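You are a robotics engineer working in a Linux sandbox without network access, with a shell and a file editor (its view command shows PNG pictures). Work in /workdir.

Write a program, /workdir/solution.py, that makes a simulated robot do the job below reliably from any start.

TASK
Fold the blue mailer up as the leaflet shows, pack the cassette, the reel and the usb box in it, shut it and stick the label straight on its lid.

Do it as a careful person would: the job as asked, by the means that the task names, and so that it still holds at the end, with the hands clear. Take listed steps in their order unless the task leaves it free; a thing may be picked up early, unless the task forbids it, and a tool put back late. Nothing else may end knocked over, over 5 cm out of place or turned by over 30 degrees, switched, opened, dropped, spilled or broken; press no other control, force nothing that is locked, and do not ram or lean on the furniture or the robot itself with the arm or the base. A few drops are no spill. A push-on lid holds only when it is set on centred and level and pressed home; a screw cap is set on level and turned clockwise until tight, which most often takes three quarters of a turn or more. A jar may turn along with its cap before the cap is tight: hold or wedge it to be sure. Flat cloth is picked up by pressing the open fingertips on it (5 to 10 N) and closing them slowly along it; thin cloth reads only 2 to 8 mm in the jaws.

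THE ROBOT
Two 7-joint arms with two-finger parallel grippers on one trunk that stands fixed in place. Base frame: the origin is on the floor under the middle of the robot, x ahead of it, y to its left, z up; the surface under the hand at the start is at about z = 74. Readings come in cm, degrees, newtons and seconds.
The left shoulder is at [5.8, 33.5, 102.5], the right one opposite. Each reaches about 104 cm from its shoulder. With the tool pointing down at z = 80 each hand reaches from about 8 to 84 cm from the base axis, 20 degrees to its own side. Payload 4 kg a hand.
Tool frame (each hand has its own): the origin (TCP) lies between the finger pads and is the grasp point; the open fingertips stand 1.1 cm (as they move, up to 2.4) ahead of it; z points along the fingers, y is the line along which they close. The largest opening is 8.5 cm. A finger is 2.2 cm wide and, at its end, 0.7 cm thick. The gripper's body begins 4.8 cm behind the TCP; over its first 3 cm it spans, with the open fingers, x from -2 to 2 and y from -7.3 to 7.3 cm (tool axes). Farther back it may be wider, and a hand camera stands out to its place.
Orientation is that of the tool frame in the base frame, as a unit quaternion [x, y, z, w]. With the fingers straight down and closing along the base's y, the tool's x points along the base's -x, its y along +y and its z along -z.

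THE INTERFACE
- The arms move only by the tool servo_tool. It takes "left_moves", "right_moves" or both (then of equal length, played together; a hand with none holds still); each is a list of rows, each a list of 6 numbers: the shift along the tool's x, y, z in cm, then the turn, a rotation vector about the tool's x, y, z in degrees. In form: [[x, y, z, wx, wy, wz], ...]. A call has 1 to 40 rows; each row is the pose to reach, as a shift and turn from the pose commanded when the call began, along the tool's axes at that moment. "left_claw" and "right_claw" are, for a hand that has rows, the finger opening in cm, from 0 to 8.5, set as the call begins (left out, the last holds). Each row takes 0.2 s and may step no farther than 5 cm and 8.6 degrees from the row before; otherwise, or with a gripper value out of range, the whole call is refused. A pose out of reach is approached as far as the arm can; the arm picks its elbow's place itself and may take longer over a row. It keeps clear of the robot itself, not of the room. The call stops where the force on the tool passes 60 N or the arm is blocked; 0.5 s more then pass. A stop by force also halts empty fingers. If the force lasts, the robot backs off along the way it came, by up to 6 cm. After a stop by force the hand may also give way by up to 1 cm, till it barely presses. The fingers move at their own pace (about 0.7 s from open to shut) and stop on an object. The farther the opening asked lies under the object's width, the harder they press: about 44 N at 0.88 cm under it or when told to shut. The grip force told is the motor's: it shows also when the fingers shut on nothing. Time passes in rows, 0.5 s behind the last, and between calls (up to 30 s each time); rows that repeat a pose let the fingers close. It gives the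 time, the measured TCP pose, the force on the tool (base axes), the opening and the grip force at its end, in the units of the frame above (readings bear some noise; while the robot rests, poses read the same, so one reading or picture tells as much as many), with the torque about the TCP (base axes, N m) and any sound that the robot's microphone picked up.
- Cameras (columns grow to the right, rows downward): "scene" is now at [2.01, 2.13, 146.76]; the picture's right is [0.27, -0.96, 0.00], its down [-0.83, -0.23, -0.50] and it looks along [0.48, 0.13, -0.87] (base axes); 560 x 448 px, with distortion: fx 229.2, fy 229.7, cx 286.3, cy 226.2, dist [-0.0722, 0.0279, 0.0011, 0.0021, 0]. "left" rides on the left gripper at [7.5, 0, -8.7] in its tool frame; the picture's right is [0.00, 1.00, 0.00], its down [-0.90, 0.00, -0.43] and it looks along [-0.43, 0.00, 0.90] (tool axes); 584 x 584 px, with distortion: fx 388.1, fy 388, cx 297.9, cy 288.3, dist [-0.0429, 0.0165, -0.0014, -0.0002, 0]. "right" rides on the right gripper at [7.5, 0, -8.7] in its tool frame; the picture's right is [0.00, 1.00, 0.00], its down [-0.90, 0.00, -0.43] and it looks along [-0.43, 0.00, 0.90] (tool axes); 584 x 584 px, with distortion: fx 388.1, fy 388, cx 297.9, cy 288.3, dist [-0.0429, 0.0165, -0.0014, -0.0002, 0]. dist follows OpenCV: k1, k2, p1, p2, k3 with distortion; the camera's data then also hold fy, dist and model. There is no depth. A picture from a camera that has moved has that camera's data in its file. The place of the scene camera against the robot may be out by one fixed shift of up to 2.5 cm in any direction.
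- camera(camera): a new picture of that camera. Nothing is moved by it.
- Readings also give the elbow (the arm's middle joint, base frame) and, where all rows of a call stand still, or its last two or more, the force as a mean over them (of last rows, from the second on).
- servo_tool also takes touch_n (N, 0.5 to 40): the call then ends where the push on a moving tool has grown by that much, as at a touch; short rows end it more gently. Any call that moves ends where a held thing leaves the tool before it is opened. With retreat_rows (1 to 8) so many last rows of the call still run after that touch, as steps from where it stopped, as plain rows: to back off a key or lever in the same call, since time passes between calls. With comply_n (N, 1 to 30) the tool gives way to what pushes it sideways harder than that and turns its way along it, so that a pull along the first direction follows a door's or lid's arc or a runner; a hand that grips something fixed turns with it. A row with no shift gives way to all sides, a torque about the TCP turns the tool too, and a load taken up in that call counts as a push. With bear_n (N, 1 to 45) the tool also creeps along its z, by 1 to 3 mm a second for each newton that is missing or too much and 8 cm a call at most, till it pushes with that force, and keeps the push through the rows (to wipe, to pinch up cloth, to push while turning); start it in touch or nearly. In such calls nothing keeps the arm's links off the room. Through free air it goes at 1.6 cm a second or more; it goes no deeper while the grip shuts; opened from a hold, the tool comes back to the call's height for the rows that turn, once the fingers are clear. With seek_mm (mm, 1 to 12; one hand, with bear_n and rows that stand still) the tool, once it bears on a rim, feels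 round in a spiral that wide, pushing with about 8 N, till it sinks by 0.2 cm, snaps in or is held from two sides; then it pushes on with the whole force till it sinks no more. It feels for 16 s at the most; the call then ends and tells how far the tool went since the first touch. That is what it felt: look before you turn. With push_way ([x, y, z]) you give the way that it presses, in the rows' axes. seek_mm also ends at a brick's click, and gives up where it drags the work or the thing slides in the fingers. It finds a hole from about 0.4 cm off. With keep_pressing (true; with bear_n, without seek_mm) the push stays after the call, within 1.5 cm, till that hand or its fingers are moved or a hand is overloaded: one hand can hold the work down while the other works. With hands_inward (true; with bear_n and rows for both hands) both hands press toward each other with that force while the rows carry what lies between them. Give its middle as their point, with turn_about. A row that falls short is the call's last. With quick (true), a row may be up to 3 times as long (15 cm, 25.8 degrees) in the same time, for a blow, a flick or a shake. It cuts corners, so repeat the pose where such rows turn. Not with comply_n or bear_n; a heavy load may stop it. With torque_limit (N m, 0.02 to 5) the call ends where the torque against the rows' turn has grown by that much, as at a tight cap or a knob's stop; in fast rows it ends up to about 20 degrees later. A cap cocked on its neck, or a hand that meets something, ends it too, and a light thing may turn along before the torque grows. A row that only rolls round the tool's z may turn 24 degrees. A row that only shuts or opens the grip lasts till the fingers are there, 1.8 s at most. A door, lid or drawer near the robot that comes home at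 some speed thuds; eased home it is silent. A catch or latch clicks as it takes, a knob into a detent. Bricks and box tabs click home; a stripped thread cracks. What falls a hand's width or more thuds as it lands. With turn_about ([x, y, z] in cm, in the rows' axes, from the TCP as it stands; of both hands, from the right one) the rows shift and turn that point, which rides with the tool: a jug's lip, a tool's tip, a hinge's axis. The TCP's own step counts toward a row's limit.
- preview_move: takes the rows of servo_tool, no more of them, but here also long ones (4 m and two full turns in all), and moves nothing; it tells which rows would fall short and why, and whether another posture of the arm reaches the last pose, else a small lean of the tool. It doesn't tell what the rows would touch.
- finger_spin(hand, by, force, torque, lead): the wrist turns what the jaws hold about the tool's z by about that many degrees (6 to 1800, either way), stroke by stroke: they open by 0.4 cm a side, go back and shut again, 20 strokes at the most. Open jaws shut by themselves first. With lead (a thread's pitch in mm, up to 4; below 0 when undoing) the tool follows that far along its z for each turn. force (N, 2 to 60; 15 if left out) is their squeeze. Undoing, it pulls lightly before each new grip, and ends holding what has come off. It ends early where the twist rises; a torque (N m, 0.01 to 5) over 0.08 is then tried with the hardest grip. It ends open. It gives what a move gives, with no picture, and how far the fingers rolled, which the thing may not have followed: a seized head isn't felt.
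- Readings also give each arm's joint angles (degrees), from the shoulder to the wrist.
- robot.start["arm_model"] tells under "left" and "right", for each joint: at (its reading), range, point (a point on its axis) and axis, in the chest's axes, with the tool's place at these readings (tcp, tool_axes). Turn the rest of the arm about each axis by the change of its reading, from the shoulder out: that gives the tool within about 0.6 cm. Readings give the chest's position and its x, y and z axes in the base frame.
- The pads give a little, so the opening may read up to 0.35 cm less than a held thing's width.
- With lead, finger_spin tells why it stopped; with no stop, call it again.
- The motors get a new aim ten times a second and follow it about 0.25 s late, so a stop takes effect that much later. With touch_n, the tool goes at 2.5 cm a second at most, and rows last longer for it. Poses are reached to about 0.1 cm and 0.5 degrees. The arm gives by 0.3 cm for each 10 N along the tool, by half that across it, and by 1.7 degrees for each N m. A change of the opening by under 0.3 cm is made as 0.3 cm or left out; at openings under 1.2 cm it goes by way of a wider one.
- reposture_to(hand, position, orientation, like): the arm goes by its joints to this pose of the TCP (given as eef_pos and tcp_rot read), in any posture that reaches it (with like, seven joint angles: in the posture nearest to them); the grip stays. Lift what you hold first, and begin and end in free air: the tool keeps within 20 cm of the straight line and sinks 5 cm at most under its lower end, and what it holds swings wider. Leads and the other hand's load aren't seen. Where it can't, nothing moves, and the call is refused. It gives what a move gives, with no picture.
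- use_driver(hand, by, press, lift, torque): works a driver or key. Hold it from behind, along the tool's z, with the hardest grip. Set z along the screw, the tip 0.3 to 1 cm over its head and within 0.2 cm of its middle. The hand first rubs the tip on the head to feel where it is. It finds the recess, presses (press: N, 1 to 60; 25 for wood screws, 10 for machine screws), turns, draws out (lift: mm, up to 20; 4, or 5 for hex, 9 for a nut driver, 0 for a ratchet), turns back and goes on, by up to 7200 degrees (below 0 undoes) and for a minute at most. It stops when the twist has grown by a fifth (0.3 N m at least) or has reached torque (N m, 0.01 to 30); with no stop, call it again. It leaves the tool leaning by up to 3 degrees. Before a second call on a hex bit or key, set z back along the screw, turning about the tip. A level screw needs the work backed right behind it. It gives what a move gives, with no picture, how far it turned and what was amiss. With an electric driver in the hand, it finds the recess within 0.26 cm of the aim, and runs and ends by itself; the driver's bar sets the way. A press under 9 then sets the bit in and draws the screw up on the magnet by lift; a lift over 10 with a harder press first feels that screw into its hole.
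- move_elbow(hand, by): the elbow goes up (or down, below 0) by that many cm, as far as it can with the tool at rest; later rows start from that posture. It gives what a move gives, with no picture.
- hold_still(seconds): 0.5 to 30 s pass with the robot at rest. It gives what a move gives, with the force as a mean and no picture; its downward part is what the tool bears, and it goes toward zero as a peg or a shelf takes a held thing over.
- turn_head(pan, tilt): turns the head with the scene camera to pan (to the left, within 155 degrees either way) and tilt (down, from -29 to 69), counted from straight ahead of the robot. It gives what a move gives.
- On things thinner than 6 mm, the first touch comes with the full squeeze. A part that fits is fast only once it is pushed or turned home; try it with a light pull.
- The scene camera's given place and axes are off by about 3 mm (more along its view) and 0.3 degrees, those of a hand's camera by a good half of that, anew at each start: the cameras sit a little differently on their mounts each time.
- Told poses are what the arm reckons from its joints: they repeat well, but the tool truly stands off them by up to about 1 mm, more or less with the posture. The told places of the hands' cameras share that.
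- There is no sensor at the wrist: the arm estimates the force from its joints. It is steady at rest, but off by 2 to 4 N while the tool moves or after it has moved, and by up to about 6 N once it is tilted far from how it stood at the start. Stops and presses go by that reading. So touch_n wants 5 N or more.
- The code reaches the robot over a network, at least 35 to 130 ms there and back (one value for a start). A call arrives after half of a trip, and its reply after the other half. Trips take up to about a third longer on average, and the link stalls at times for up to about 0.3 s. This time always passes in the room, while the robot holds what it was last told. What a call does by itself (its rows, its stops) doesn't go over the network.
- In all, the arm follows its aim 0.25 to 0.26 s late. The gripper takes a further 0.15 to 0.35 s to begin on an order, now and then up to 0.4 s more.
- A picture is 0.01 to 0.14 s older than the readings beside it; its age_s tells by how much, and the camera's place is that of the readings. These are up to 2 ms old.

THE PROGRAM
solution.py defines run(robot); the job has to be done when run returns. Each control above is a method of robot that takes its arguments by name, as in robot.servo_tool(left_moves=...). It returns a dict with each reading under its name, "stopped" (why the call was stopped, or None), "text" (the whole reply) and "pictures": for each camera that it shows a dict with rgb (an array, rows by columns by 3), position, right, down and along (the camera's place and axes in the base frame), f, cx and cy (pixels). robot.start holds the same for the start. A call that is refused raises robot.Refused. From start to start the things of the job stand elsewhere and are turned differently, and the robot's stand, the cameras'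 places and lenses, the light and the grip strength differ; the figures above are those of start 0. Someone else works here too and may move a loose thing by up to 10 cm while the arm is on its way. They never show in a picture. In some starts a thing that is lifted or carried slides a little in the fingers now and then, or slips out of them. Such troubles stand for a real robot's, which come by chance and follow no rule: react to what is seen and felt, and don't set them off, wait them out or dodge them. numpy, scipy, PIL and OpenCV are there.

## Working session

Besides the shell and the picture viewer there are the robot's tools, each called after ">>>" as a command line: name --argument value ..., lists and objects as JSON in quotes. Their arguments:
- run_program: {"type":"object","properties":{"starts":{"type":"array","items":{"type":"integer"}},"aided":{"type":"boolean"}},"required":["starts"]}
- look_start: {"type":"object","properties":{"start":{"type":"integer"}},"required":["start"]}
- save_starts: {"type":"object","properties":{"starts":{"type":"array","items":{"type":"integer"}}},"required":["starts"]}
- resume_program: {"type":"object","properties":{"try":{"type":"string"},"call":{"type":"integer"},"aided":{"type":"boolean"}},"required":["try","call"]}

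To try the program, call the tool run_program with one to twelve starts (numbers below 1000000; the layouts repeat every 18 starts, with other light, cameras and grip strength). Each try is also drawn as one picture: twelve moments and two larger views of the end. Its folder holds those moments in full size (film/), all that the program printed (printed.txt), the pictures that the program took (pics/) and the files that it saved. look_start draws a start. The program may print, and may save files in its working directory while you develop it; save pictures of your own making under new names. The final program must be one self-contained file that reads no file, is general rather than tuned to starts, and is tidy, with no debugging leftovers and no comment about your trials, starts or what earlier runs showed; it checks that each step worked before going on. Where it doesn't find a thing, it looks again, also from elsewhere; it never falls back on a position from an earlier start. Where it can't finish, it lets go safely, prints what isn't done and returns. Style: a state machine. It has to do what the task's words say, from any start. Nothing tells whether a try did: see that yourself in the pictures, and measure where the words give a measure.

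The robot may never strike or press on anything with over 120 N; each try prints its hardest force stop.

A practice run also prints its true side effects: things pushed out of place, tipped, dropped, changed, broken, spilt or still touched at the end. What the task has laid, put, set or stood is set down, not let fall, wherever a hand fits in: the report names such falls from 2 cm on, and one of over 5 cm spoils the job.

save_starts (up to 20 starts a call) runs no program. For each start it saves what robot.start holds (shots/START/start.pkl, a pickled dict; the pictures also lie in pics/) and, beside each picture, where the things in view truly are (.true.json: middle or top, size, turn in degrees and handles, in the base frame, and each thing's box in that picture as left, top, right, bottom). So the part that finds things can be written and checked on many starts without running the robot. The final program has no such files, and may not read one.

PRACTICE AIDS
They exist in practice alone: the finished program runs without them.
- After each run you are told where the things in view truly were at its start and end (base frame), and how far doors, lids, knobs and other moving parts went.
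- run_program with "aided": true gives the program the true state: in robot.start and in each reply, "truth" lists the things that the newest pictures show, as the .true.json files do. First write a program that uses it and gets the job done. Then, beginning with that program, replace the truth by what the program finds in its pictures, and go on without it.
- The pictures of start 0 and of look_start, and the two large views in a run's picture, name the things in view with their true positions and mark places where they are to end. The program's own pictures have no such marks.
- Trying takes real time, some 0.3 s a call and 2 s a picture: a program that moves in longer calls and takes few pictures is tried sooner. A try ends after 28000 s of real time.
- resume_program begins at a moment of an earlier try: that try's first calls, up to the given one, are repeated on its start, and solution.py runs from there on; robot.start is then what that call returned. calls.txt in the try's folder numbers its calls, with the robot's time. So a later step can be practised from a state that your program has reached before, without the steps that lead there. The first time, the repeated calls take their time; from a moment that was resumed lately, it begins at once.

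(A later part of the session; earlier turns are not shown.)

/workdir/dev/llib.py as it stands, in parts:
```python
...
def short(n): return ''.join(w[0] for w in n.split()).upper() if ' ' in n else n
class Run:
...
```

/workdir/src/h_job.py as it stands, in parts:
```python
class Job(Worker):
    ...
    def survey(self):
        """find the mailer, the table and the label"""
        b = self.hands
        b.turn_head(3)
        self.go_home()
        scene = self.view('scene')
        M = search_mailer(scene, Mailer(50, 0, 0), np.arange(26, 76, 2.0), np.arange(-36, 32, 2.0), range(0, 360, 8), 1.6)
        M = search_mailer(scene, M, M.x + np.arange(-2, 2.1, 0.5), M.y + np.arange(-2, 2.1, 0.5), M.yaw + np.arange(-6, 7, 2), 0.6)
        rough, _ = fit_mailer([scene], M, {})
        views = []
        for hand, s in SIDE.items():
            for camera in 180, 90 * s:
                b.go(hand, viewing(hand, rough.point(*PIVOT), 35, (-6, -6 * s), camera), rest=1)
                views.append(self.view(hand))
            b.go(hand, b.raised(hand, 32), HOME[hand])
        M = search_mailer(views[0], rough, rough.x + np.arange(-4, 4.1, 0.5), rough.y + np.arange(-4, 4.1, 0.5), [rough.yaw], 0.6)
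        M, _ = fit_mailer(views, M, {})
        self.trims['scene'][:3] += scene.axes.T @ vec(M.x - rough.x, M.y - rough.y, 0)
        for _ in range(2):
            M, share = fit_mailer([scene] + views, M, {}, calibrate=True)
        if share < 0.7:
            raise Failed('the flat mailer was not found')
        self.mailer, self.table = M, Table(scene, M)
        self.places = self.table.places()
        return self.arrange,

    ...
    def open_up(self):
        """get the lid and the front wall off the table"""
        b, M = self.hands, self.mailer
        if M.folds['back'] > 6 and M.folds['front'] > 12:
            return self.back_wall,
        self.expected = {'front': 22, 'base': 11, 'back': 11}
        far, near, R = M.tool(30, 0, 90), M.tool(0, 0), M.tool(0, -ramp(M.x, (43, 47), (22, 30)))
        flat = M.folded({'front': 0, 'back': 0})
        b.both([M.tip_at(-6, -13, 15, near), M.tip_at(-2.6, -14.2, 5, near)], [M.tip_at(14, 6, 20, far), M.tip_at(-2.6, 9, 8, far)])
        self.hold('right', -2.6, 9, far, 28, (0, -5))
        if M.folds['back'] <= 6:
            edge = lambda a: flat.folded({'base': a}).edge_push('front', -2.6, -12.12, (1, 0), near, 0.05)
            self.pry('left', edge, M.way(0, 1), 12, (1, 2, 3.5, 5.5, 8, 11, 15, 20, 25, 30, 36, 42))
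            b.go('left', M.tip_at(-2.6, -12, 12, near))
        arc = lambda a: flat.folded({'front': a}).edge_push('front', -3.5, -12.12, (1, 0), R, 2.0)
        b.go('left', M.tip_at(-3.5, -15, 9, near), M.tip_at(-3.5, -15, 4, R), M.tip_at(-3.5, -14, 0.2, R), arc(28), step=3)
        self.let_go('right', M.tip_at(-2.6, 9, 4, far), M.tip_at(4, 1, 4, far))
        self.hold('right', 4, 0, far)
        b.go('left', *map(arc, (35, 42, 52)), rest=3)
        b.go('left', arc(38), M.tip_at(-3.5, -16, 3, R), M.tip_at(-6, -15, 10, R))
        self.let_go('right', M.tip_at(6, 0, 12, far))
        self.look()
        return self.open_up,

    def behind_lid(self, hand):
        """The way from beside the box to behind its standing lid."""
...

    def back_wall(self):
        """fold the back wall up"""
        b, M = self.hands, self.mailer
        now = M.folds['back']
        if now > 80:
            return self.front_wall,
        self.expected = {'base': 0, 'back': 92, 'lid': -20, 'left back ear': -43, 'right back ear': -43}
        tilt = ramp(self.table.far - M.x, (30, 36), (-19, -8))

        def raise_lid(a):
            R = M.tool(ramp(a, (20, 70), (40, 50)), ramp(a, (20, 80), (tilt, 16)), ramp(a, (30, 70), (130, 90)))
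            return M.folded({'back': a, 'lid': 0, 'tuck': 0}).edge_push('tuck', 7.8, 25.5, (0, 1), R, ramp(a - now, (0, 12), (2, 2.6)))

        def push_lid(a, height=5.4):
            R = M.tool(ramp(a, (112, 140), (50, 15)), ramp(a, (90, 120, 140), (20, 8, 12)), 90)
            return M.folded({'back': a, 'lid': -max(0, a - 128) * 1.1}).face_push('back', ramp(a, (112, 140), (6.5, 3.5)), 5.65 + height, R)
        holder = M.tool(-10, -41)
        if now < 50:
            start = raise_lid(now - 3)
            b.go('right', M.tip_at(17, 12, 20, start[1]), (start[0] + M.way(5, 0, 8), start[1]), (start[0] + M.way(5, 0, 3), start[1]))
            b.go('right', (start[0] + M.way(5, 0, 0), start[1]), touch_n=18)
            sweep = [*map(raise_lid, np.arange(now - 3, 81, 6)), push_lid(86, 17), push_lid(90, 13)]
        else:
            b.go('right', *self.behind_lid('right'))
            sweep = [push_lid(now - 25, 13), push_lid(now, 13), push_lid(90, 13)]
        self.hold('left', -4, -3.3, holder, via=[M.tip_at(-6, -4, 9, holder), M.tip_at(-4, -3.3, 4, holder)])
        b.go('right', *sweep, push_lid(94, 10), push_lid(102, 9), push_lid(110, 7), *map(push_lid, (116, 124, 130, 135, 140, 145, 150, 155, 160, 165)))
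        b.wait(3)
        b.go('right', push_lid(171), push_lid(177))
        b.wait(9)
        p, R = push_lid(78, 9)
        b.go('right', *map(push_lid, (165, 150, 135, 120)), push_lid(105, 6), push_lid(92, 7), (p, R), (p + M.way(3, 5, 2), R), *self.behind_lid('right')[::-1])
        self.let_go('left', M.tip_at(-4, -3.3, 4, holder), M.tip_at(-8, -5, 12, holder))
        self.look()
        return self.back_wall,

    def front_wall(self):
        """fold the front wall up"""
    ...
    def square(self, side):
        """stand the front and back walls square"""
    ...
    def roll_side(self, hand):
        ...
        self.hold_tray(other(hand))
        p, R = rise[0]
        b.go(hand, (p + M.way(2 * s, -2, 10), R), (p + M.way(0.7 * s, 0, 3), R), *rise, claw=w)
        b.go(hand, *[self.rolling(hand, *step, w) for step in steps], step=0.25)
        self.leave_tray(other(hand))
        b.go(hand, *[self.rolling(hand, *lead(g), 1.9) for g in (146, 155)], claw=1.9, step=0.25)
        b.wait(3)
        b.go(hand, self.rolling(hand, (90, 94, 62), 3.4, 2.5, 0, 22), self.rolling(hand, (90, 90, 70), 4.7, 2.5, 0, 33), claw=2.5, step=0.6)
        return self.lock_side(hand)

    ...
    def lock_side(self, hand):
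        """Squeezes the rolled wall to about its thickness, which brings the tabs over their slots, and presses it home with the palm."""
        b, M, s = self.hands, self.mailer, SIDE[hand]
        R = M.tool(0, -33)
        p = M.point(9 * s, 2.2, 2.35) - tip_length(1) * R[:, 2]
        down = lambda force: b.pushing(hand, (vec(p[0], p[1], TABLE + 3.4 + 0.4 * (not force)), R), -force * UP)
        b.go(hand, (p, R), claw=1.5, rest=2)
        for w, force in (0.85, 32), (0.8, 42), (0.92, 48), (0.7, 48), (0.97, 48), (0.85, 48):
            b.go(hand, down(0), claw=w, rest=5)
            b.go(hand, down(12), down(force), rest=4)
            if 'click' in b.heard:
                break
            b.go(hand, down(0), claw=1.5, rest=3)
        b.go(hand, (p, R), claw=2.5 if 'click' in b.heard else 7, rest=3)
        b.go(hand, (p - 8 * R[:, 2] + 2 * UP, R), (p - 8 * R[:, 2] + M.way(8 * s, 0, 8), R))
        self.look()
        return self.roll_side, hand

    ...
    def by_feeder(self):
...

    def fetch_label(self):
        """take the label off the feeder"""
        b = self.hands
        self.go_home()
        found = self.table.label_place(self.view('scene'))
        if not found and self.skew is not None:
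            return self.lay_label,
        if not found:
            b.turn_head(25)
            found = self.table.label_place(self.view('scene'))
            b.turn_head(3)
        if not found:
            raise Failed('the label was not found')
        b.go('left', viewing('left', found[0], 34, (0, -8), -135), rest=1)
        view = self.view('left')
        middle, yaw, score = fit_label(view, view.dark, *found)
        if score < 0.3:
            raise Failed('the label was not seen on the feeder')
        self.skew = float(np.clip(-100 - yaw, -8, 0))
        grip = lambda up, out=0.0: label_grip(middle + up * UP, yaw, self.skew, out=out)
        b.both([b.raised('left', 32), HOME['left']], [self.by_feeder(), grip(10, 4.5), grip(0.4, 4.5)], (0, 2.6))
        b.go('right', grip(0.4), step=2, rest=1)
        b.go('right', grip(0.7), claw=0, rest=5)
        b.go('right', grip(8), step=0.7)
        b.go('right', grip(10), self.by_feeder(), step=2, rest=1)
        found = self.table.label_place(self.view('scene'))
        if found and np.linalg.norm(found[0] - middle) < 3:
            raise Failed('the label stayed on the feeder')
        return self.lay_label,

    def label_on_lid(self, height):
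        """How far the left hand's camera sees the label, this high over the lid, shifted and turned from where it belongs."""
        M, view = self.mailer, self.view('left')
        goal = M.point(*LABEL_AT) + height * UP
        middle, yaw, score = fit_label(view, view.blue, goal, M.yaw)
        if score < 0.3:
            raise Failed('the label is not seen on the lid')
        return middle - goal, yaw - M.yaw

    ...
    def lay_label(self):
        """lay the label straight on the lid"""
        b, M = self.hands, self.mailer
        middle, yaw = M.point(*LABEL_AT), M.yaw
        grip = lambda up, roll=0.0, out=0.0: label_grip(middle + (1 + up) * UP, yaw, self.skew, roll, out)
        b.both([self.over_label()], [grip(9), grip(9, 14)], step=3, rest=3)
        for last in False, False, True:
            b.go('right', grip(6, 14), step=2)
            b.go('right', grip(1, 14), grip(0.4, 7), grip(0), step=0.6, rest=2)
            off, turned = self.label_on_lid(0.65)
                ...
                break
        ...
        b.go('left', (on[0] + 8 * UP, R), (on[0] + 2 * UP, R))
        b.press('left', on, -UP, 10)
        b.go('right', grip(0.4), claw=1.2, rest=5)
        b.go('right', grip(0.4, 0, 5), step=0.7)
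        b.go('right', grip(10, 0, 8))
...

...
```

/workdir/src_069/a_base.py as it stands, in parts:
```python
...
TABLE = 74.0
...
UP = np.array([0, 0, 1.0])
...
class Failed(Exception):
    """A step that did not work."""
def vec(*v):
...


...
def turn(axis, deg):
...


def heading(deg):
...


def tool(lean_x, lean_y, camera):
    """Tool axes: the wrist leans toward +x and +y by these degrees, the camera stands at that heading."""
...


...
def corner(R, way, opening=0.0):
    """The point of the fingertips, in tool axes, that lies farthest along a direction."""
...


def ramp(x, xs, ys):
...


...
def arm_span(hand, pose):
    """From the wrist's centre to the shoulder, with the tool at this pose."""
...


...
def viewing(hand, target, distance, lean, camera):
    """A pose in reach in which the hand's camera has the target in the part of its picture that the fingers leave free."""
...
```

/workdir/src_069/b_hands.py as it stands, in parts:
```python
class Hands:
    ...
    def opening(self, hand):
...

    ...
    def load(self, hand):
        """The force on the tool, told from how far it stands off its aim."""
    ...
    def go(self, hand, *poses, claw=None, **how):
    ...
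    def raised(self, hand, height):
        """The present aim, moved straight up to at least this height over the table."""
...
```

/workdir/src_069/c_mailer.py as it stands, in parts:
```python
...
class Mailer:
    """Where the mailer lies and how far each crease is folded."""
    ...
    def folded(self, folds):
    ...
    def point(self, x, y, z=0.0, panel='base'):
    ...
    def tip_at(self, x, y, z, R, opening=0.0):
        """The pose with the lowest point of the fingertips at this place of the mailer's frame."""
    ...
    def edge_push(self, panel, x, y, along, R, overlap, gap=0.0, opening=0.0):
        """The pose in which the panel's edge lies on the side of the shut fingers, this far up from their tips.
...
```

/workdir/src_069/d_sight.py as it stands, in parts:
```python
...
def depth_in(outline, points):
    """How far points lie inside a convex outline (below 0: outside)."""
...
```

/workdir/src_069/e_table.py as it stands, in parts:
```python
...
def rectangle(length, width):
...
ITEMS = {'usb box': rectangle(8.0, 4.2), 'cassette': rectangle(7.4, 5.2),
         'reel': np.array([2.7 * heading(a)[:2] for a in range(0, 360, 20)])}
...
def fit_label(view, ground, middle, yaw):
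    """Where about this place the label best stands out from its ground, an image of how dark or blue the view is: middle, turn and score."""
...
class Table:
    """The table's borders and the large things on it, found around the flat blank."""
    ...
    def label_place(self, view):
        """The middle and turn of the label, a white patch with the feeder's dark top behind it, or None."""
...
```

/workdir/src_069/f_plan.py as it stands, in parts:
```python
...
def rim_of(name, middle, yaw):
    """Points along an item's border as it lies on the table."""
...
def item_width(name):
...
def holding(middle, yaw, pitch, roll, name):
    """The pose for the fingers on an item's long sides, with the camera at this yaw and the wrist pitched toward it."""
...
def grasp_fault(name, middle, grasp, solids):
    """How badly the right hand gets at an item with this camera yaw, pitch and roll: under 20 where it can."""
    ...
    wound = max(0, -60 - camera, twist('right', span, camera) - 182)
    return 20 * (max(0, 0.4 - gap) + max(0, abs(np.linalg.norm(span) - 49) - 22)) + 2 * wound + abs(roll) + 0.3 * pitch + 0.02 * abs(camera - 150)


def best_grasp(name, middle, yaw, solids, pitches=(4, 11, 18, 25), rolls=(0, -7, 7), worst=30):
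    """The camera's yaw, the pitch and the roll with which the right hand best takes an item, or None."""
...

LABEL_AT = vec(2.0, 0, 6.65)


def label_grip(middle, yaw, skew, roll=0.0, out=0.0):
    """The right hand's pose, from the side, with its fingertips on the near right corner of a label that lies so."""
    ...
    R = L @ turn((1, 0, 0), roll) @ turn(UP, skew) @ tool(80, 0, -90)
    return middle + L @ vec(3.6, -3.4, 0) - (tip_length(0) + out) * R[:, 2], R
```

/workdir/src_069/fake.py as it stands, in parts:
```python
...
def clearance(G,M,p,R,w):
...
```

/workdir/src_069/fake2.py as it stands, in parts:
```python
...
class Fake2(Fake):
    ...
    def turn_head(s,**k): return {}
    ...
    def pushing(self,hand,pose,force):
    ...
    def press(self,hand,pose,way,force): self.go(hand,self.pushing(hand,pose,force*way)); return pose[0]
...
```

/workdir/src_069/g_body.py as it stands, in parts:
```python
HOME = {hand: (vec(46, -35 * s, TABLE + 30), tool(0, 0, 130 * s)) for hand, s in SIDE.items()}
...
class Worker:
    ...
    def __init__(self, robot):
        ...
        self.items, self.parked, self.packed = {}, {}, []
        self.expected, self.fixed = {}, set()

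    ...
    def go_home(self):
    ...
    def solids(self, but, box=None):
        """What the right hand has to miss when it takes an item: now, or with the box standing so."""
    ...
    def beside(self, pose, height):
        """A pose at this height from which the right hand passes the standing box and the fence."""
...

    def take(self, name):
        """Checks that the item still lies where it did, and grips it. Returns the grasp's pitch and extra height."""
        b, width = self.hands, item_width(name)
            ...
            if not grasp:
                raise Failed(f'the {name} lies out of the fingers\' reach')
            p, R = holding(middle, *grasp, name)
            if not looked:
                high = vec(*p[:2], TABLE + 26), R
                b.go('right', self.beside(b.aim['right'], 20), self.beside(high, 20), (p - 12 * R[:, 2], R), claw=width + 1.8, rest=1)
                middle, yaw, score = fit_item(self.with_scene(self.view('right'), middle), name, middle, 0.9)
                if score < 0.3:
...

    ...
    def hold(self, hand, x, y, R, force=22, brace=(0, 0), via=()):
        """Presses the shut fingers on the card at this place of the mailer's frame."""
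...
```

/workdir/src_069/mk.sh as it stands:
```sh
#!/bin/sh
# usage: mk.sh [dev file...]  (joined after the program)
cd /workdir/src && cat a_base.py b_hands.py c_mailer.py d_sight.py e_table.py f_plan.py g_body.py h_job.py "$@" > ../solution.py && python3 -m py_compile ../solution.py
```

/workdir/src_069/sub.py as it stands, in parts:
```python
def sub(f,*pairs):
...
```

View /workdir/runs/069_start98/film.png

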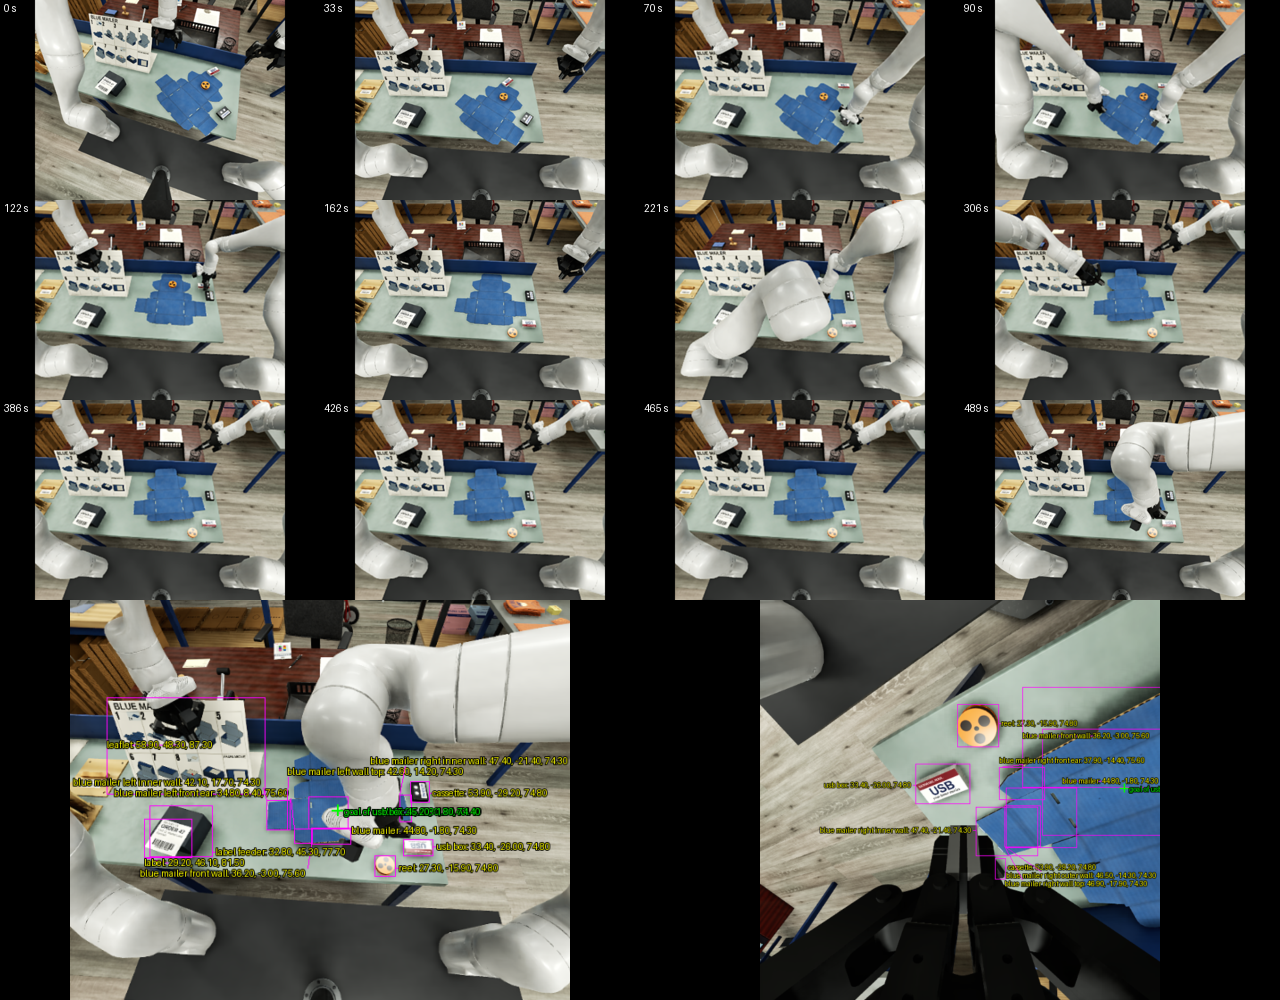

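```bash
cd /workdir/runs; for s in 73 106 100; do echo == $s; grep "lock_side" 069_start$s/log.txt | sed 's/<roll_side:[0-9]*//; s/lock_side/ls/' | cut -c1-150; done; python3 - <<'P'
import pickle,glob
for r in sorted(glob.glob('/workdir/runs/069_*')):
    T=pickle.load(open(r+'/dev.pkl','rb'))['T']
    print(r[-3:],' '.join(f"{k.replace('right ','R').replace('left ','L')[:5]}={T[k]['now']:.0f}" for k in ('right outer','right top','right inner','left outer','left top','left inner','back','front','lid','tuck','right wing','left wing') if k in T))
T=pickle.load(open('/workdir/runs/069_start73/dev.pkl','rb'))['T']; print(T['right inner'], T['right top'], T['tuck'], list(T))
P
```

```text
== 73
  215 512s ls:1540 r[46.4,-21.9,78.4]F[2,0,-1]w1.03g11 | RO=90 RT=69 RI=110 back=90 BM@46.0,-12.9,74.2,-95.0t0  
  216 514s ls:1542 r[46.5,-21.9,77.8]F[2,-1,-0]w0.92g21 |   
  217 516s ls:1543 r[46.5,-21.9,77.5]F[1,-0,30]w0.92g22 | RT=81 RI=100  heard: click, click
  218 517s ls:1547 r[46.5,-21.9,78.4]F[2,-1,-2]w2.52g0 |  BM@45.9,-12.8,74.1,-96.0t0  
  219 520s ls:1548 r[42.0,-29.3,93.5]F[1,-2,-1]w2.52g0 |   
  220 522s look:1013<ls:1549 l[43.3,2.3,99.1]F[-1,-1,-2]w0.00g34 r[43.3,-27.9,99.1]F[-2,1,-1]w0.00g30 |   
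  262 610s ls:1540 l[48.5,-10.8,78.6]F[2,1,3]w1.96g19 | lid=-12 LT=81 LI=87 BM@47.0,-19.4,74.1,-89.0t0  
  263 611s ls:1542 l[48.5,-10.8,78.3]F[-1,3,9]w0.96g8 | LI=100 BM@47.1,-19.9,74.1,-89.0t0  heard: click, click
  264 613s ls:1543 l[48.4,-10.9,77.2]F[0,1,30]w0.96g3 | LT=93 LI=88  
  265 614s ls:1547 l[48.4,-10.8,78.4]F[-2,2,-1]w2.52g0 |  BM@47.2,-19.6,74.1,-90.0t0  
  266 616s ls:1548 l[44.0,-2.8,93.1]F[0,3,-2]w2.52g0 |   
  267 619s look:1013<ls:1549 l[44.4,-4.8,99.1]F[0,2,-1]w0.00g32 r[44.5,-34.8,99.2]F[-1,0,-1]w0.00g30 |   
== 106
  190 442s ls:1540 r[46.7,-15.5,78.4]F[1,0,2]w1.52g0 | back=91 RT=69 RI=110 BM@46.2,-6.5,74.1,-97.0t0 stopped in row 3 (right hand): the held thing le
  191 442s ls:1540 l[44.3,7.4,92.6]F[0,-1,2]w0.00g17 r[46.7,-15.4,78.3]F[0,-0,-0]w1.52g0 |   
  192 444s ls:1542 r[46.8,-15.4,77.8]F[0,0,1]w0.92g12 |   
  193 446s ls:1543 r[46.8,-15.4,77.4]F[-0,2,32]w0.96g12 | RT=86 RI=95  heard: click, click
  194 447s ls:1547 r[46.7,-15.4,78.3]F[1,0,1]w2.48g0 |   
  195 450s ls:1548 r[41.8,-22.6,93.3]F[0,0,0]w2.48g0 |   
  196 452s look:1013<ls:1549 l[43.8,8.7,99.1]F[2,-2,1]w0.00g18 r[43.8,-21.5,99.1]F[-0,1,-2]w0.00g24 |   
  238 541s ls:1540 l[48.5,-5.0,78.6]F[0,-1,4]w2.16g25 | LT=87 LI=78 lid=-12 BM@47.0,-13.5,74.1,-89.0t0  
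  239 543s ls:1542 l[48.5,-5.0,78.6]F[-2,1,15]w2.12g24 | LI=80  
  240 545s ls:1543 l[48.5,-5.0,78.1]F[-3,1,41]w2.20g26 | LT=84 LI=83  
  241 547s ls:1546 l[48.5,-4.9,78.1]F[-0,0,7]w1.72g7 | LT=74 LI=98  
  242 549s ls:1542 l[48.5,-4.9,78.0]F[-0,0,5]w0.92g16 | LT=70 LI=110 BM@47.0,-13.9,74.1,-89.0t0  
  243 551s ls:1543 l[48.4,-4.8,77.4]F[0,0,40]w0.96g17 | LT=91 LI=90  heard: click, click
  244 552s ls:1547 l[48.4,-4.9,78.4]F[-1,-1,-0]w2.44g0 |  BM@46.7,-13.8,74.1,-89.0t0  
  245 554s ls:1548 l[44.0,3.0,93.1]F[-1,-2,1]w2.44g0 |   
  246 556s look:1013<ls:1549 l[44.4,1.2,99.2]F[1,-1,1]w0.00g24 r[44.4,-29.0,99.1]F[-0,0,-1]w0.00g25 |   
== 100
  195 483s ls:1540 r[52.1,-23.1,78.5]F[1,-2,3]w1.85g13 | RI=92 RT=78 BM@51.7,-14.4,74.1,-97.0t0  
  196 485s ls:1542 r[52.1,-23.0,77.8]F[1,-2,-1]w1.68g1 | RI=100 RT=80 RO=90 BM@51.8,-14.0,74.2,-98.0t0 stopped in row 6 (right hand): the held thing l
  197 486s ls:1542 l[49.9,-0.2,92.6]F[-1,-0,-0]w0.00g19 r[52.1,-23.0,77.8]F[1,-2,-1]w0.96g2 |   
  198 488s ls:1543 r[52.1,-22.9,77.3]F[4,-3,29]w0.96g2 | RI=89 RT=92  heard: click, click
  199 489s ls:1547 r[52.1,-23.0,78.4]F[-1,-2,-0]w2.52g0 |   
  200 492s ls:1548 r[47.0,-30.3,93.2]F[-1,-0,-2]w2.52g0 |   
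  201 494s look:1013<ls:1549 l[49.3,1.1,99.1]F[1,-3,0]w0.00g20 r[49.2,-29.1,99.1]F[-4,1,0]w0.00g18 |   
  244 586s ls:1540 l[48.4,-12.3,78.6]F[1,-0,4]w2.20g19 | LI=77 LT=88 BM@47.0,-20.8,74.1,-90.0t0  
  245 589s ls:1542 l[48.4,-12.3,78.6]F[-1,2,13]w2.12g22 | LI=82 LT=84  
  246 590s ls:1543 l[48.3,-12.3,77.5]F[1,1,34]w1.89g17 | LI=95 LT=76  
  247 592s ls:1546 l[48.3,-12.3,77.8]F[-0,-0,2]w1.76g8 | LI=98 LT=74  
  248 594s ls:1542 l[48.4,-12.3,77.8]F[0,-0,2]w0.92g8 | LI=110 LT=70 LO=90 BM@47.1,-21.4,74.3,-89.0t1  
  249 596s ls:1543 l[48.4,-12.2,77.3]F[2,0,37]w0.96g8 | LI=89 LT=92  heard: click, click
  250 597s ls:1547 l[48.4,-12.3,78.5]F[2,1,2]w2.48g0 |  BM@46.9,-21.1,74.1,-90.0t0  
  251 599s ls:1548 l[43.9,-4.3,93.2]F[0,-0,2]w2.48g0 |   
  252 602s look:1013<ls:1549 l[44.4,-6.2,99.2]F[-1,-2,0]w0.00g19 r[44.5,-36.4,99.2]F[-2,1,0]w0.00g19 |   
100 Route=90 Rtop=90 Rinne=90 Loute=90 Ltop=89 Linne=90 back=91 front=89 lid=92 tuck=88 Rwing=102 Lwing=102
103 Route=90 Rtop=84 Rinne=95 Loute=90 Ltop=92 Linne=88 back=91 front=89 lid=92 tuck=88 Rwing=102 Lwing=102
105 Route=90 Rtop=92 Rinne=87 Loute=90 Ltop=93 Linne=86 back=91 front=91 lid=-13 tuck=0 Rwing=1 Lwing=0
106 Route=90 Rtop=83 Rinne=97 Loute=90 Ltop=89 Linne=91 back=91 front=89 lid=92 tuck=88 Rwing=102 Lwing=102
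t72 Route=90 Rtop=92 Rinne=87 Loute=90 Ltop=91 Linne=89 back=91 front=89 lid=92 tuck=88 Rwing=102 Lwing=102
t73 Route=90 Rtop=78 Rinne=101 Loute=90 Ltop=91 Linne=89 back=91 front=89 lid=91 tuck=88 Rwing=102 Lwing=101
t76 Route=90 Rtop=87 Rinne=93 Loute=90 Ltop=91 Linne=88 back=91 front=89 lid=92 tuck=88 Rwing=102 Lwing=102
t84 Route=90 Rtop=88 Rinne=91 Loute=90 Ltop=92 Linne=88 back=91 front=89 lid=92 tuck=88 Rwing=102 Lwing=102
t89 Route=90 Rtop=91 Rinne=88 Loute=90 Ltop=92 Linne=88 back=91 front=89 lid=92 tuck=88 Rwing=102 Lwing=102
t92 Route=90 Rtop=92 Rinne=88 Loute=90 Ltop=92 Linne=88 back=91 front=89 lid=91 tuck=88 Rwing=102 Lwing=102
t97 Route=90 Rtop=90 Rinne=89 Loute=90 Ltop=88 Linne=91 back=91 front=89 lid=91 tuck=88 Rwing=102 Lwing=102
t98 Route=-0 Rtop=-0 Rinne=-0 Loute=0 Ltop=0 Linne=0 back=14 front=22 lid=0 tuck=1 Rwing=-0 Lwing=0
{'name': 'blue mailer right inner wall', 'centre': [45.9, -30.7, 77.6], 'handles': [[45.9, -30.6, 75.2]], 'moves': 'turns', 'axis': [-1.0, -0.06, 0.0], 'pivot': [45.9, -30.7, 80.8], 'now': 101.3, 'shut_open': [90.0, 0.0]} {'name': 'blue mailer right wall top', 'centre': [45.9, -31.0, 80.7], 'moves': 'turns', 'axis': [-1.0, -0.06, 0.0], 'pivot': [45.9, -31.4, 80.7], 'now': 77.9, 'shut_open': [90.0, 0.0]} {'name': 'blue mailer tuck flap', 'centre': [40.0, -22.3, 77.3], 'handles': [[40.0, -22.3, 75.2]], 'moves': 'turns', 'axis': [0.06, -1.0, 0.0], 'pivot': [40.0, -22.3, 80.2], 'now': 88.3, 'shut_open': [90.0, 0.0]} ['blue mailer', 'cassette', 'inside', 'reel', 'usb box', 'label', 'right front ear', 'front', 'right outer', 'right top', 'right inner', 'left front ear', 'tuck', 'right back ear', 'back', 'left wing', 'leaflet', 'label feeder', 'lid', 'left back ear', 'right wing', 'left outer', 'left top', 'pen pot', 'left inner', 'side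 panel']
```

```bash
cd /workdir/runs; cat 069_*/log.txt | grep -o "w-\?0\.[01][0-9]g" | sort | uniq -c; cat 0[4-6]*/log.txt | grep "fetch_label\|lay_label" | grep -o "r\[[^ ]*w0\.[0-9][0-9]g" | grep -o "w0.*" | sort | uniq -c | head; cat 069_*/log.txt | grep "w0.0[1-5]g" | grep -v "label" | head -5 | cut -c1-160; cd /workdir; cat > dev/g1.py <<'P'
exec(open('/workdir/dev/llib.py').read())
import zlib
r=Run('069_start105'); S=r.d['states'][40]; t=Table.__new__(Table); t.__dict__.update(pickle.loads(zlib.decompress(S['table']))); print(t.far,t.near,t.right)
m,y=S['rest']['items']['usb box']; sol=[(vec(t.far+5,0,TABLE),0,vec(5,200,11.5))]; g=best_grasp('usb box',m,y,sol); print(m,y,g,grasp_fault('usb box',m,g,sol))
p,R=holding(m,*g,'usb box'); print([clearance((p-u*R[:,2],R),6,sol) for u in (0,2,4,8)], np.linalg.norm(arm_span('right',(p,R))))
P
python3 dev/g1.py
```

```text
   3880 w0.00g
     12 w0.03g
     24 w0.04g
      6 w0.05g
    164 w0.00g
     48 w0.03g
     72 w0.04g
     18 w0.05g
      1 w0.43g
      1 w0.47g
      1 w0.48g
      2 w0.55g
      1 w0.57g
79.2 28.5 -48.2
[ 73.54822958 -43.4774065   75.6       ] 95.0 (np.float64(95.0), 4, 7) 19.54533431023832
[np.float64(-0.11226671551191603), np.float64(0.4498308616733854), np.float64(0.8134884390020843), np.float64(2.1464093691702244)] 64.22901080489554
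```

```bash
cd /workdir; cat > dev/g2.py <<'P'
exec(open('/workdir/dev/llib.py').read())
FAR=[79.5,79.5,74.5,84,74,84.5,84,89.5,74,89,89.5,84.5,74.5,89.5,85,79.2,80,84.5]
for d in sorted(glob.glob('/workdir/shots/*')):
    n=int(os.path.basename(d)); T={}
    for f in glob.glob(d+'/pics/*.true.json'):
        J=json.load(open(f)); J=J if isinstance(J,list) else J.get('things',J)
        for t in J: T[t['name']]=t
    it={k:(vec(*T[k]['centre'][:2],TABLE+1.6),T[k].get('yaw',0)) for k in ITEMS if k in T}
    o=[]
    for k,(m,y) in it.items():
        sol=[(vec(FAR[n%18]+5,0,TABLE),0,vec(5,200,11.5))]+[(a,b,vec(*ITEMS[q].max(0),0)) for q,(a,b) in it.items() if q!=k]
        g=best_grasp(k,m,y,sol,worst=999); p,R=holding(m,*g,k)
        gap=min(clearance((p-u*R[:,2],R),item_width(k)+1.8,sol) for u in (0,4,8)); f=grasp_fault(k,m,g,sol)
        if gap<0.6 or f>12: o.append(f'{short(k)}@{m[0]:.0f},{m[1]:.0f} gap{gap:.1f} f{f:.0f} {g[1:]}')
    if o: print(n,n%18,*o)
P
python3 dev/g2.py
```

```text
103 13 UB@78,-26 gap4.7 f24 (4, 7)
110 2 UB@65,-27 gap6.7 f22 (4, -7)
121 13 UB@78,-26 gap4.7 f24 (4, 7)
128 2 UB@65,-27 gap6.7 f22 (4, -7)
13 13 UB@78,-26 gap4.7 f24 (4, 7)
2 2 UB@65,-27 gap6.7 f22 (4, -7)
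```

```bash
cd /workdir/src; cat > /tmp/e.py <<'P'
from sub import sub
sub('f_plan.py',
("""    return 20 * (max(0, 0.4 - gap) + max(0, abs(np.linalg.norm(span) - 49) - 22)) + 2 * wound""",
 """    return 80 * max(0, 0.5 - gap) + 20 * max(0, abs(np.linalg.norm(span) - 49) - 22) + 2 * wound"""),
("""LABEL_AT = vec(2.0, 0, 6.65)
""",'''def drag_plan(name, middle, yaw, table, solids):
    """The pose with the shut fingers on an item's top, and the least shift that takes it to where they get round it."""
    def fault(R):
        pose = middle - R @ corner(R, -UP), R
        return 10 * max(0, 1.5 - clearance(pose, 0, solids)) + max(0, np.linalg.norm(arm_span('right', pose)) - 70) - 5 * R[2, 2]

    def free(shift):
        way = np.vstack([rim_of(name, middle + k * shift, yaw) for k in (0.3, 0.6, 1)])
        inside = lambda at, angle, half: depth_in(rectangle(*2 * half[:2]), (way - at[:2]) @ turn(UP, angle)[:2, :2]).max()
        return (way.min(0) > (table.near, table.right)).all() and max(inside(*solid) for solid in solids if solid[0][2] < TABLE + 2) < 0
    R = min((tool(-x, -y, camera) for x in (0, 15, 30) for y in (-15, 0, 15, 30) for camera in (90, 120, 150)), key=lambda R: fault(R) + 10 * R[2, 2])
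    for shift in (far * heading(a) for far in (3, 5, 7, 10) for a in (180, 210, 150, 240, 120, 270, 90, 315, 45, 0)):
        if free(shift) and best_grasp(name, middle + 0.7 * shift, yaw, solids, worst=15):
            return (middle - R @ corner(R, -UP), R), shift
    raise Failed(f'the {name} lies out of the fingers\\' reach')


LABEL_AT = vec(2.0, 0, 6.65)
'''),
("vec(3.6, -3.4, 0)","vec(3.6, -3.85, 0)"))
sub('f_plan.py',
("max(0, np.linalg.norm(arm_span('right', pose)) - 70) - 5 * R[2, 2]","max(0, np.linalg.norm(arm_span('right', pose)) - 70) + 5 * R[2, 2]"),
("key=lambda R: fault(R) + 10 * R[2, 2])","key=fault)"))
sub('g_body.py',
("""                raise Failed(f'the {name} lies out of the fingers\\' reach')
""","""                self.drag(name)
                raise Failed(f'the {name} had to be drawn clear first')
"""),
("""                high = vec(*p[:2], TABLE + 26), R
                b.go('right', self.beside(b.aim['right'], 20), self.beside(high, 20), (p - 12 * R[:, 2], R), claw=width + 1.8, rest=1)
""","""                self.hover((p, R), width + 1.8)
"""),
("""    def take(self, name):
""",'''    def hover(self, pose, claw):
        b, (p, R) = self.hands, pose
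        b.go('right', self.beside(b.aim['right'], 20), self.beside(pose, 20), (p - 12 * R[:, 2], R), claw=claw, rest=1)

    def drag(self, name):
        """Draws an item by its top to where the fingers get round it."""
        b = self.hands
        (p, R), shift = drag_plan(name, *self.items[name], self.table, self.solids(name))
        self.hover((p, R), 0)
        b.go('right', (p - 1.5 * R[:, 2], R), touch_n=12)
        b.go('right', (p, R), *[b.pushing('right', (p + k * shift, R), -8 * UP) for k in (0, 0, 1, 1)], step=1)

    def take(self, name):
'''))
sub('h_job.py',
("""        tilt = ramp(self.table.far - M.x, (30, 36), (-19, -8))

        def raise_lid(a):
            R = M.tool(ramp(a, (20, 70), (40, 50)), ramp(a, (20, 80), (tilt, 16)), ramp(a, (30, 70), (130, 90)))
            return M.folded({'back': a, 'lid': 0, 'tuck': 0}).edge_push('tuck', 7.8, 25.5, (0, 1), R, ramp(a - now, (0, 12), (2, 2.6)))
""","""        square = Mailer(M.x, M.y, -90)
        tilt = ramp(self.table.far - M.point(7.8, 25.5)[0], (2.5, 4.5, 10.5), (-25, -19, -8))
        aside = lambda pose, up: (pose[0] + square.way(5, 0, up), pose[1])

        def raise_lid(a, low=False):
            lean, camera = (45, -110) if low else (52, ramp(a, (30, 70), (130, 90)))
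            R = square.tool(lean, ramp(a, (20, 80), (tilt, 16)), camera)
            return M.folded({'back': a, 'lid': 0, 'tuck': 0}).edge_push('tuck', 7.8, 25.5, (0, 1), R, 2.4 if low else 2.8)
"""),
("""        if now < 50:
            start = raise_lid(now - 3)
            b.go('right', M.tip_at(17, 12, 20, start[1]), (start[0] + M.way(5, 0, 8), start[1]), (start[0] + M.way(5, 0, 3), start[1]))
            b.go('right', (start[0] + M.way(5, 0, 0), start[1]), touch_n=18)
            sweep = [*map(raise_lid, np.arange(now - 3, 81, 6)), push_lid(86, 17), push_lid(90, 13)]
        else:
            b.go('right', *self.behind_lid('right'))
            sweep = [push_lid(now - 25, 13), push_lid(now, 13), push_lid(90, 13)]
        self.hold('left', -4, -3.3, holder, via=[M.tip_at(-6, -4, 9, holder), M.tip_at(-4, -3.3, 4, holder)])
        b.go('right', *sweep, push_lid(94, 10),""",
"""        self.hold('left', -4, -3.3, holder, via=[M.tip_at(-6, -4, 9, holder), M.tip_at(-4, -3.3, 4, holder)])
        if now < 22:
            start = raise_lid(now - 4, True)
            b.go('right', M.tip_at(17, 12, 20, start[1]), aside(start, 8), aside(start, 3))
            b.go('right', aside(start, 0), touch_n=18)
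            b.go('right', *[raise_lid(a, True) for a in (*np.arange(now - 4, 60, 6), 64)], rest=5)
            b.go('right', *[raise_lid(a, True) for a in (52, 40, 28, 18)], aside(raise_lid(18, True), 0), aside(raise_lid(18, True), 8))
            now = 24
        start = raise_lid(now - 7)
        b.go('right', b.raised('right', 16), aside(start, 8), aside(start, 0))
        b.go('right', *map(raise_lid, np.arange(now - 7, 81, 6)), push_lid(86, 17), push_lid(90, 13))
        b.go('right', push_lid(94, 10),"""),
("""            if 'click' in b.heard:
                break
            b.go(hand, down(0), claw=1.5, rest=3)
""","""            if 'click' in b.heard:
                b.go(hand, down(12), claw=1.2, rest=4)
                b.go(hand, down(42), rest=4)
                break
            b.go(hand, down(0), claw=1.5, rest=3)
"""),
(("""    def fetch_label(self):""","""    def label_on_lid(self"""),'''    def holds_label(self):
        return 0.015 < self.hands.opening('right') < 0.2

    def label_on_feeder(self, middle, yaw):
        view = self.view('left')
        middle, yaw, score = fit_label(view, view.dark, middle, yaw)
        if score < 0.3:
            raise Failed('the label was not seen on the feeder')
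        return middle, yaw

    def fetch_label(self):
        """take the label off the feeder"""
        b = self.hands
        self.go_home()
        found = self.table.label_place(self.view('scene'))
        if not found:
            b.turn_head(25)
            found = self.table.label_place(self.view('scene'))
            b.turn_head(3)
        if not found:
            raise Failed('the label was not found')
        b.go('left', viewing('left', found[0], 38, (0, -8), -135), rest=1)
        middle, yaw = self.label_on_feeder(*found)
        self.skew = float(np.clip(-100 - yaw, -8, 0))
        grip = lambda up, out=0.0: label_grip(middle + up * UP, yaw, self.skew, out=out)
        b.go('right', self.by_feeder(), grip(10, 4.5), claw=2.6, rest=1)
        middle, yaw = self.label_on_feeder(middle, yaw)
        b.go('right', grip(8, 4.5), grip(0.4, 4.5), grip(0.4), touch_n=12, rest=1)
        b.go('right', grip(0.7), claw=0, rest=7)
        if not self.holds_label():
            raise Failed('the fingers did not get the label alone')
        b.go('right', grip(8), step=0.7)
        b.go('right', grip(10), self.by_feeder(), step=2, rest=1)
        b.go('left', b.raised('left', 34), HOME['left'])
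        return self.lay_label,

'''),
("""        b, M = self.hands, self.mailer
        middle, yaw = M.point(*LABEL_AT), M.yaw
""","""        b, M = self.hands, self.mailer
        if not self.holds_label():
            return (self.rub_label,) if self.laid else (self.fetch_label,)
        middle, yaw = M.point(*LABEL_AT), M.yaw
"""),
("""        b.press('left', on, -UP, 10)
""","""        b.press('left', on, -UP, 10)
        self.laid = True
"""),
("""        b = self.hands
        self.go_home()
        found = self.table.label_place(self.view('scene'))
        if not found:
            b.turn_head(25)""","""        b = self.hands
        if self.holds_label():
            return self.lay_label,
        self.go_home()
        found = self.table.label_place(self.view('scene'))
        if not found:
            b.turn_head(25)"""))
sub('g_body.py',("self.expected, self.fixed = {}, set()","self.expected, self.fixed, self.laid = {}, set(), False"))
P
python3 /tmp/e.py 2>&1 | tail -5; PYTHONPATH=. python3 /tmp/e.py 2>&1 | tail -5; ./mk.sh; grep -n "def back_wall" -A42 h_job.py | cut -c1-190 | tail -28; cat fake2.py | head -60
```

```text
Traceback (most recent call last):
  File "/tmp/e.py", line 1, in <module>
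    from sub import sub
ModuleNotFoundError: No module named 'sub'
148-
149-        def push_lid(a, height=5.4):
150-            R = M.tool(ramp(a, (112, 140), (50, 15)), ramp(a, (90, 120, 140), (20, 8, 12)), 90)
151-            return M.folded({'back': a, 'lid': -max(0, a - 128) * 1.1}).face_push('back', ramp(a, (112, 140), (6.5, 3.5)), 5.65 + height, R)
152-        holder = M.tool(-10, -41)
153-        self.hold('left', -4, -3.3, holder, via=[M.tip_at(-6, -4, 9, holder), M.tip_at(-4, -3.3, 4, holder)])
154-        if now < 22:
155-            start = raise_lid(now - 4, True)
156-            b.go('right', M.tip_at(17, 12, 20, start[1]), aside(start, 8), aside(start, 3))
157-            b.go('right', aside(start, 0), touch_n=18)
158-            b.go('right', *[raise_lid(a, True) for a in (*np.arange(now - 4, 60, 6), 64)], rest=5)
159-            b.go('right', *[raise_lid(a, True) for a in (52, 40, 28, 18)], aside(raise_lid(18, True), 0), aside(raise_lid(18, True), 8))
160-            now = 24
161-        start = raise_lid(now - 7)
162-        b.go('right', b.raised('right', 16), aside(start, 8), aside(start, 0))
163-        b.go('right', *map(raise_lid, np.arange(now - 7, 81, 6)), push_lid(86, 17), push_lid(90, 13))
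164-        b.go('right', push_lid(94, 10), push_lid(102, 9), push_lid(110, 7), *map(push_lid, (116, 124, 130, 135, 140, 145, 150, 155, 160, 165)))
165-        b.wait(3)
166-        b.go('right', push_lid(171), push_lid(177))
167-        b.wait(9)
168-        p, R = push_lid(78, 9)
169-        b.go('right', *map(push_lid, (165, 150, 135, 120)), push_lid(105, 6), push_lid(92, 7), (p, R), (p + M.way(3, 5, 2), R), *self.behind_lid('right')[::-1])
170-        self.let_go('left', M.tip_at(-4, -3.3, 4, holder), M.tip_at(-8, -5, 12, holder))
171-        self.look()
172-        return self.back_wall,
173-
174-    def front_wall(self):
175-        """fold the front wall up"""
"""Runs the whole state machine on a kinematic stand-in: python3 fake2.py LAYOUT [state names to report]"""
import sys, pickle, runpy, types, inspect, numpy as np
sys.path.insert(0,'/workdir/src')
from fake import *
import os; ENV=os.environ.get('ENV')
class Fake2(Fake):
    def __init__(s,G,n):
        L=pickle.load(open('/workdir/dev/layouts.pkl','rb'))[n]; Fake.__init__(s,G,n,G['Mailer'](*L['M'])); s.L=L; T=L['T']; s.grip={'left':0,'right':0}
        s.items={k:(np.array([*T[k]['centre'][:2],T[k]['centre'][2]+.8]),T[k]['yaw']) for k in G['ITEMS']}; s.quiet=False
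        s.leaf=T.get('leaflet') or dict(centre={6:[73,55,87],7:[78,50,87]}[n],yaw=-90)
    def reply(s):
        r=Fake.reply(s)
        for h in s.arm: r[h+'_elbow']=s.arm[h].fk(s.q[h])[2][3]; r[h+'_grip_force']=20
        for h in s.arm:
            if s.w[h]==0.3: r[h+'_gripper_width']=0.9
            if round(s.w[h],2) in (3.7,4.7,4.9,4.82): r[h+'_gripper_width']+=0.5
        r['text']='heard: click'; return r
    def note(s,k,v):
        if ENV and not (k[1] in ('FENCE','FEEDER','LEAFLET','UNREACHED','near','far','joint','pole','table','reel','usb box','cassette') or (s.M.folds['lid']>80 and k[0]!='hands' and s.pose['right'][0][1]>s.M.y)): return
        Fake.note(s,k,v)
    def turn_head(s,**k): return {}
    def reposture_to(s,hand,position,orientation,like):
        s.pose[hand]=np.array(position),Rot.from_quat(orientation).as_matrix(); s.q[hand]=s.arm[hand].ik(*s.pose[hand],np.radians(like))[0]; return s.reply()
    def extra(s,h,W,names):
        G=s.G; t=s.L['table']; T=s.L['T']; out={}
        def box(c,yaw,half): d=abs((W-c)@G['turn'](G['UP'],yaw))-half; return np.linalg.norm(d.clip(0),axis=1)+np.minimum(d.max(1),0)
        out['FENCE']=box(np.array([t['far']+1,t['right']+100,74]),0,np.array([1,100,11.3]))
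        out['FEEDER']=box(np.array(T['label feeder']['centre']),T['label feeder']['yaw'],np.array([6,5.9,3.75]))
        P=(W-[*s.leaf['centre'][:2],74])@G['turn'](G['UP'],s.leaf['yaw']); u=unit([11.65,27.5]); a=(P[:,1]+9.65)*u[0]+P[:,2]*u[1]; n=(P[:,1]+9.65)*u[1]-P[:,2]*u[0]
        d=abs(np.c_[P[:,0],a-15,n-1.5])-[21,15,1.5]; out['LEAFLET']=np.linalg.norm(d.clip(0),axis=1)+np.minimum(d.max(1),0)
        for k,(m,yaw) in s.job.items.items(): out[k]=box(m-[0,0,.8],yaw,np.array([*G['ITEMS'][k].max(0),.8]))+(0.8 if k=='reel' else 0)
        for k,d in out.items(): i=d.argmin(); s.note((h,k,names[i].replace('pad','tip')),d[i])
def main(n,only):
    G=runpy.run_path('/workdir/solution.py')['Job'].survey.__globals__; f=Fake2(G,n); Mailer=G['Mailer']; Job=G['Job']; Hands=G['Hands']
    for name in('tip_at','face_push','edge_push'):
        def wrapf(fn):
            def g(self,*a,**k):
                r=fn(self,*a,**k); f.states[tuple(np.round(r[0],2))]=self; return r
            return g
        setattr(Mailer,name,wrapf(getattr(Mailer,name)))
    old=Hands.pushing
    def pushing(self,hand,pose,force):
        r=old(self,hand,pose,force); f.give[hand][tuple(np.round(r[0],2))]=r[0]-pose[0]; return r
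    Hands.pushing=pushing; Hands.load=lambda self,h: -12*unit(self.aim[h][0]*[1,1,0]*0+[f.job.mailer.x,f.job.mailer.y,0]-self.aim[h][0]*[1,1,0])
    def press(self,hand,pose,way,force): self.go(hand,self.pushing(hand,pose,force*way)); return pose[0]
    Hands.press=press
    move=Hands.move
    def moved(self,*a,**k):
        fr=[x for x in inspect.stack(0) if x.function in Job.__dict__]; name=fr[0].function if fr else '?'
        f.check=not only or any(x.function in only for x in fr)
        r=move(self,*a,**k)
        sub=[x for x in inspect.stack(0) if x.function in G['Worker'].__dict__]
        if f.check: f.report(f"{name}{'>'+sub[-1].function if sub else ''}:{fr[0].lineno if fr else ''}")
        f.log={}; return r
    Hands.move=moved
    def survey(self):
        f.job=self; self.go_home(); self.mailer=f.M; t=G['Table'].__new__(G['Table']); t.__dict__.update(f.L['table']); self.table=t; t.label_place=lambda v:t.label if self.skew is None else None; self.places=t.places(); return self.arrange,
    def find_items(self):
        f.items.update(self.items); self.go_home(); self.items={k:v for k,v in f.items.items() if k not in self.packed}; self.scene=1
    Job.label_on_lid=lambda self,h:(np.zeros(3),0)
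```

```bash
cd /workdir/src; sed -n 60,75p fake2.py; sed -i 's/^    Job.label_on_lid=lambda self,h:(np.zeros(3),0)/    Job.label_on_lid=lambda self,h:(np.zeros(3),0); Job.label_on_feeder=lambda self,m,y:(m,y); Job.holds_label=lambda self:self.skew is not None and not self.laid/' fake2.py; cd /tmp; for n in 8 10; do echo == $n; timeout 280 python3 /workdir/src/fake2.py $n back_wall fetch_label 2>&1 | cut -c1-260 | tail -24 > /tmp/f$n.txt & done; wait; cat /tmp/f8.txt; echo; cat /tmp/f10.txt
```

```text
    Job.label_on_lid=lambda self,h:(np.zeros(3),0)
    Job.survey=survey; Job.find_items=find_items; Job.view=lambda self,c:types.SimpleNamespace(dark=0); Job.with_scene=lambda self,v,t:[v]; G['fit_label']=lambda v,g,m,yaw:(m,yaw,1)
    def find(views,guess,changed,fixed): f.M=guess.folded({**changed,'base':0}); return f.M
    slide=Job.slide
    def slid(self,path):
        old=self.mailer; f.items.update(self.items); slide(self,path); M=self.mailer
        f.items={k:((M.point(*((m-old.point(0,0))@old.frame()[0])),y+M.yaw-old.yaw) if G['rides'](old,m) else (m,y)) for k,(m,y) in f.items.items()}
    Job.slide=slid
    look=Job.look
    def looked(self): f.M=self.mailer.folded({**self.expected,'base':0}); look(self)
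    Job.look=looked; G['find_mailer']=find
    G['fit_item']=lambda views,name,near,reach:(*f.job.items[name],1)
    G['fit_slab']=lambda views,o,th,near,reach,yaws:(near,float(np.median(yaws)),0 if reach==0.6 else 1)
    run=G.get('real_run',G['run']); run(f); print('time',round(f.t))
if __name__=='__main__':
    for n in sys.argv[1].split(','): print('LAYOUT',n); main(int(n),sys.argv[2:])
== 8
== 10
LAYOUT 8
161 back_wall:1398: r:tuck/link+ 0.3
164 back_wall:1399: r:tuck/link+ -0.1[7.0,23.4,8.8]
173 back_wall:1403: r:lid/link- 0.2, r:right wing/link+ 0.3, r:right wing/link- 0.2[6.4,25.4,3.2], r:tuck/link- 0.1[5.7,10.9,17.3]
176 back_wall:1404: l:lid/box -0.1[-3.5,-2.8,0.2], l:lid/link- 0.2, l:tuck/body -0.1[-3.5,-2.8,0.2], l:tuck/box -0.1[-3.5,-2.8,0.2], r:right wing/link+ 0.3
180 back_wall:1406: l:lid/link+ -0.1[-3.5,-2.8,0.2], l:lid/link- -0.1[-3.5,-2.8,0.2]
196 back_wall:1409: l:lid/box -0.1[-3.5,-2.8,0.2], l:lid/link- 0.2, l:tuck/box -0.1[-3.5,-2.8,0.2], r:lid/link- 0.3, r:right wing/link+ 0.3, r:right wing/link- -0.1[6.4,8.7,8.5]
time 763

LAYOUT 10
155 back_wall:1398: r:tuck/link+ 0.2[6.6,15.0,15.6]
158 back_wall:1399: r:tuck/link+ 0.1[6.9,23.0,8.7]
166 back_wall:1403: r:right wing/link+ 0.3, r:tuck/link- 0.0[5.7,10.9,17.3]
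169 back_wall:1404: l:lid/box -0.1[-3.6,-2.7,-0.2], l:lid/link- 0.2, l:tuck/body -0.1[-3.6,-2.7,-0.2], l:tuck/box -0.1[-3.6,-2.7,-0.2], r:right wing/link+ 0.3
173 back_wall:1406: l:lid/link+ -0.1[-3.6,-2.7,-0.2], l:lid/link- -0.1[-3.6,-2.7,-0.2]
189 back_wall:1409: l:lid/box -0.1[-3.6,-2.7,-0.2], l:lid/link- 0.2, l:tuck/box -0.1[-3.6,-2.7,-0.2], r:far/ 0.4, r:lid/link- 0.3, r:right wing/link+ 0.3, r:right wing/link- -0.1[6.4,8.7,8.5]
time 749
```

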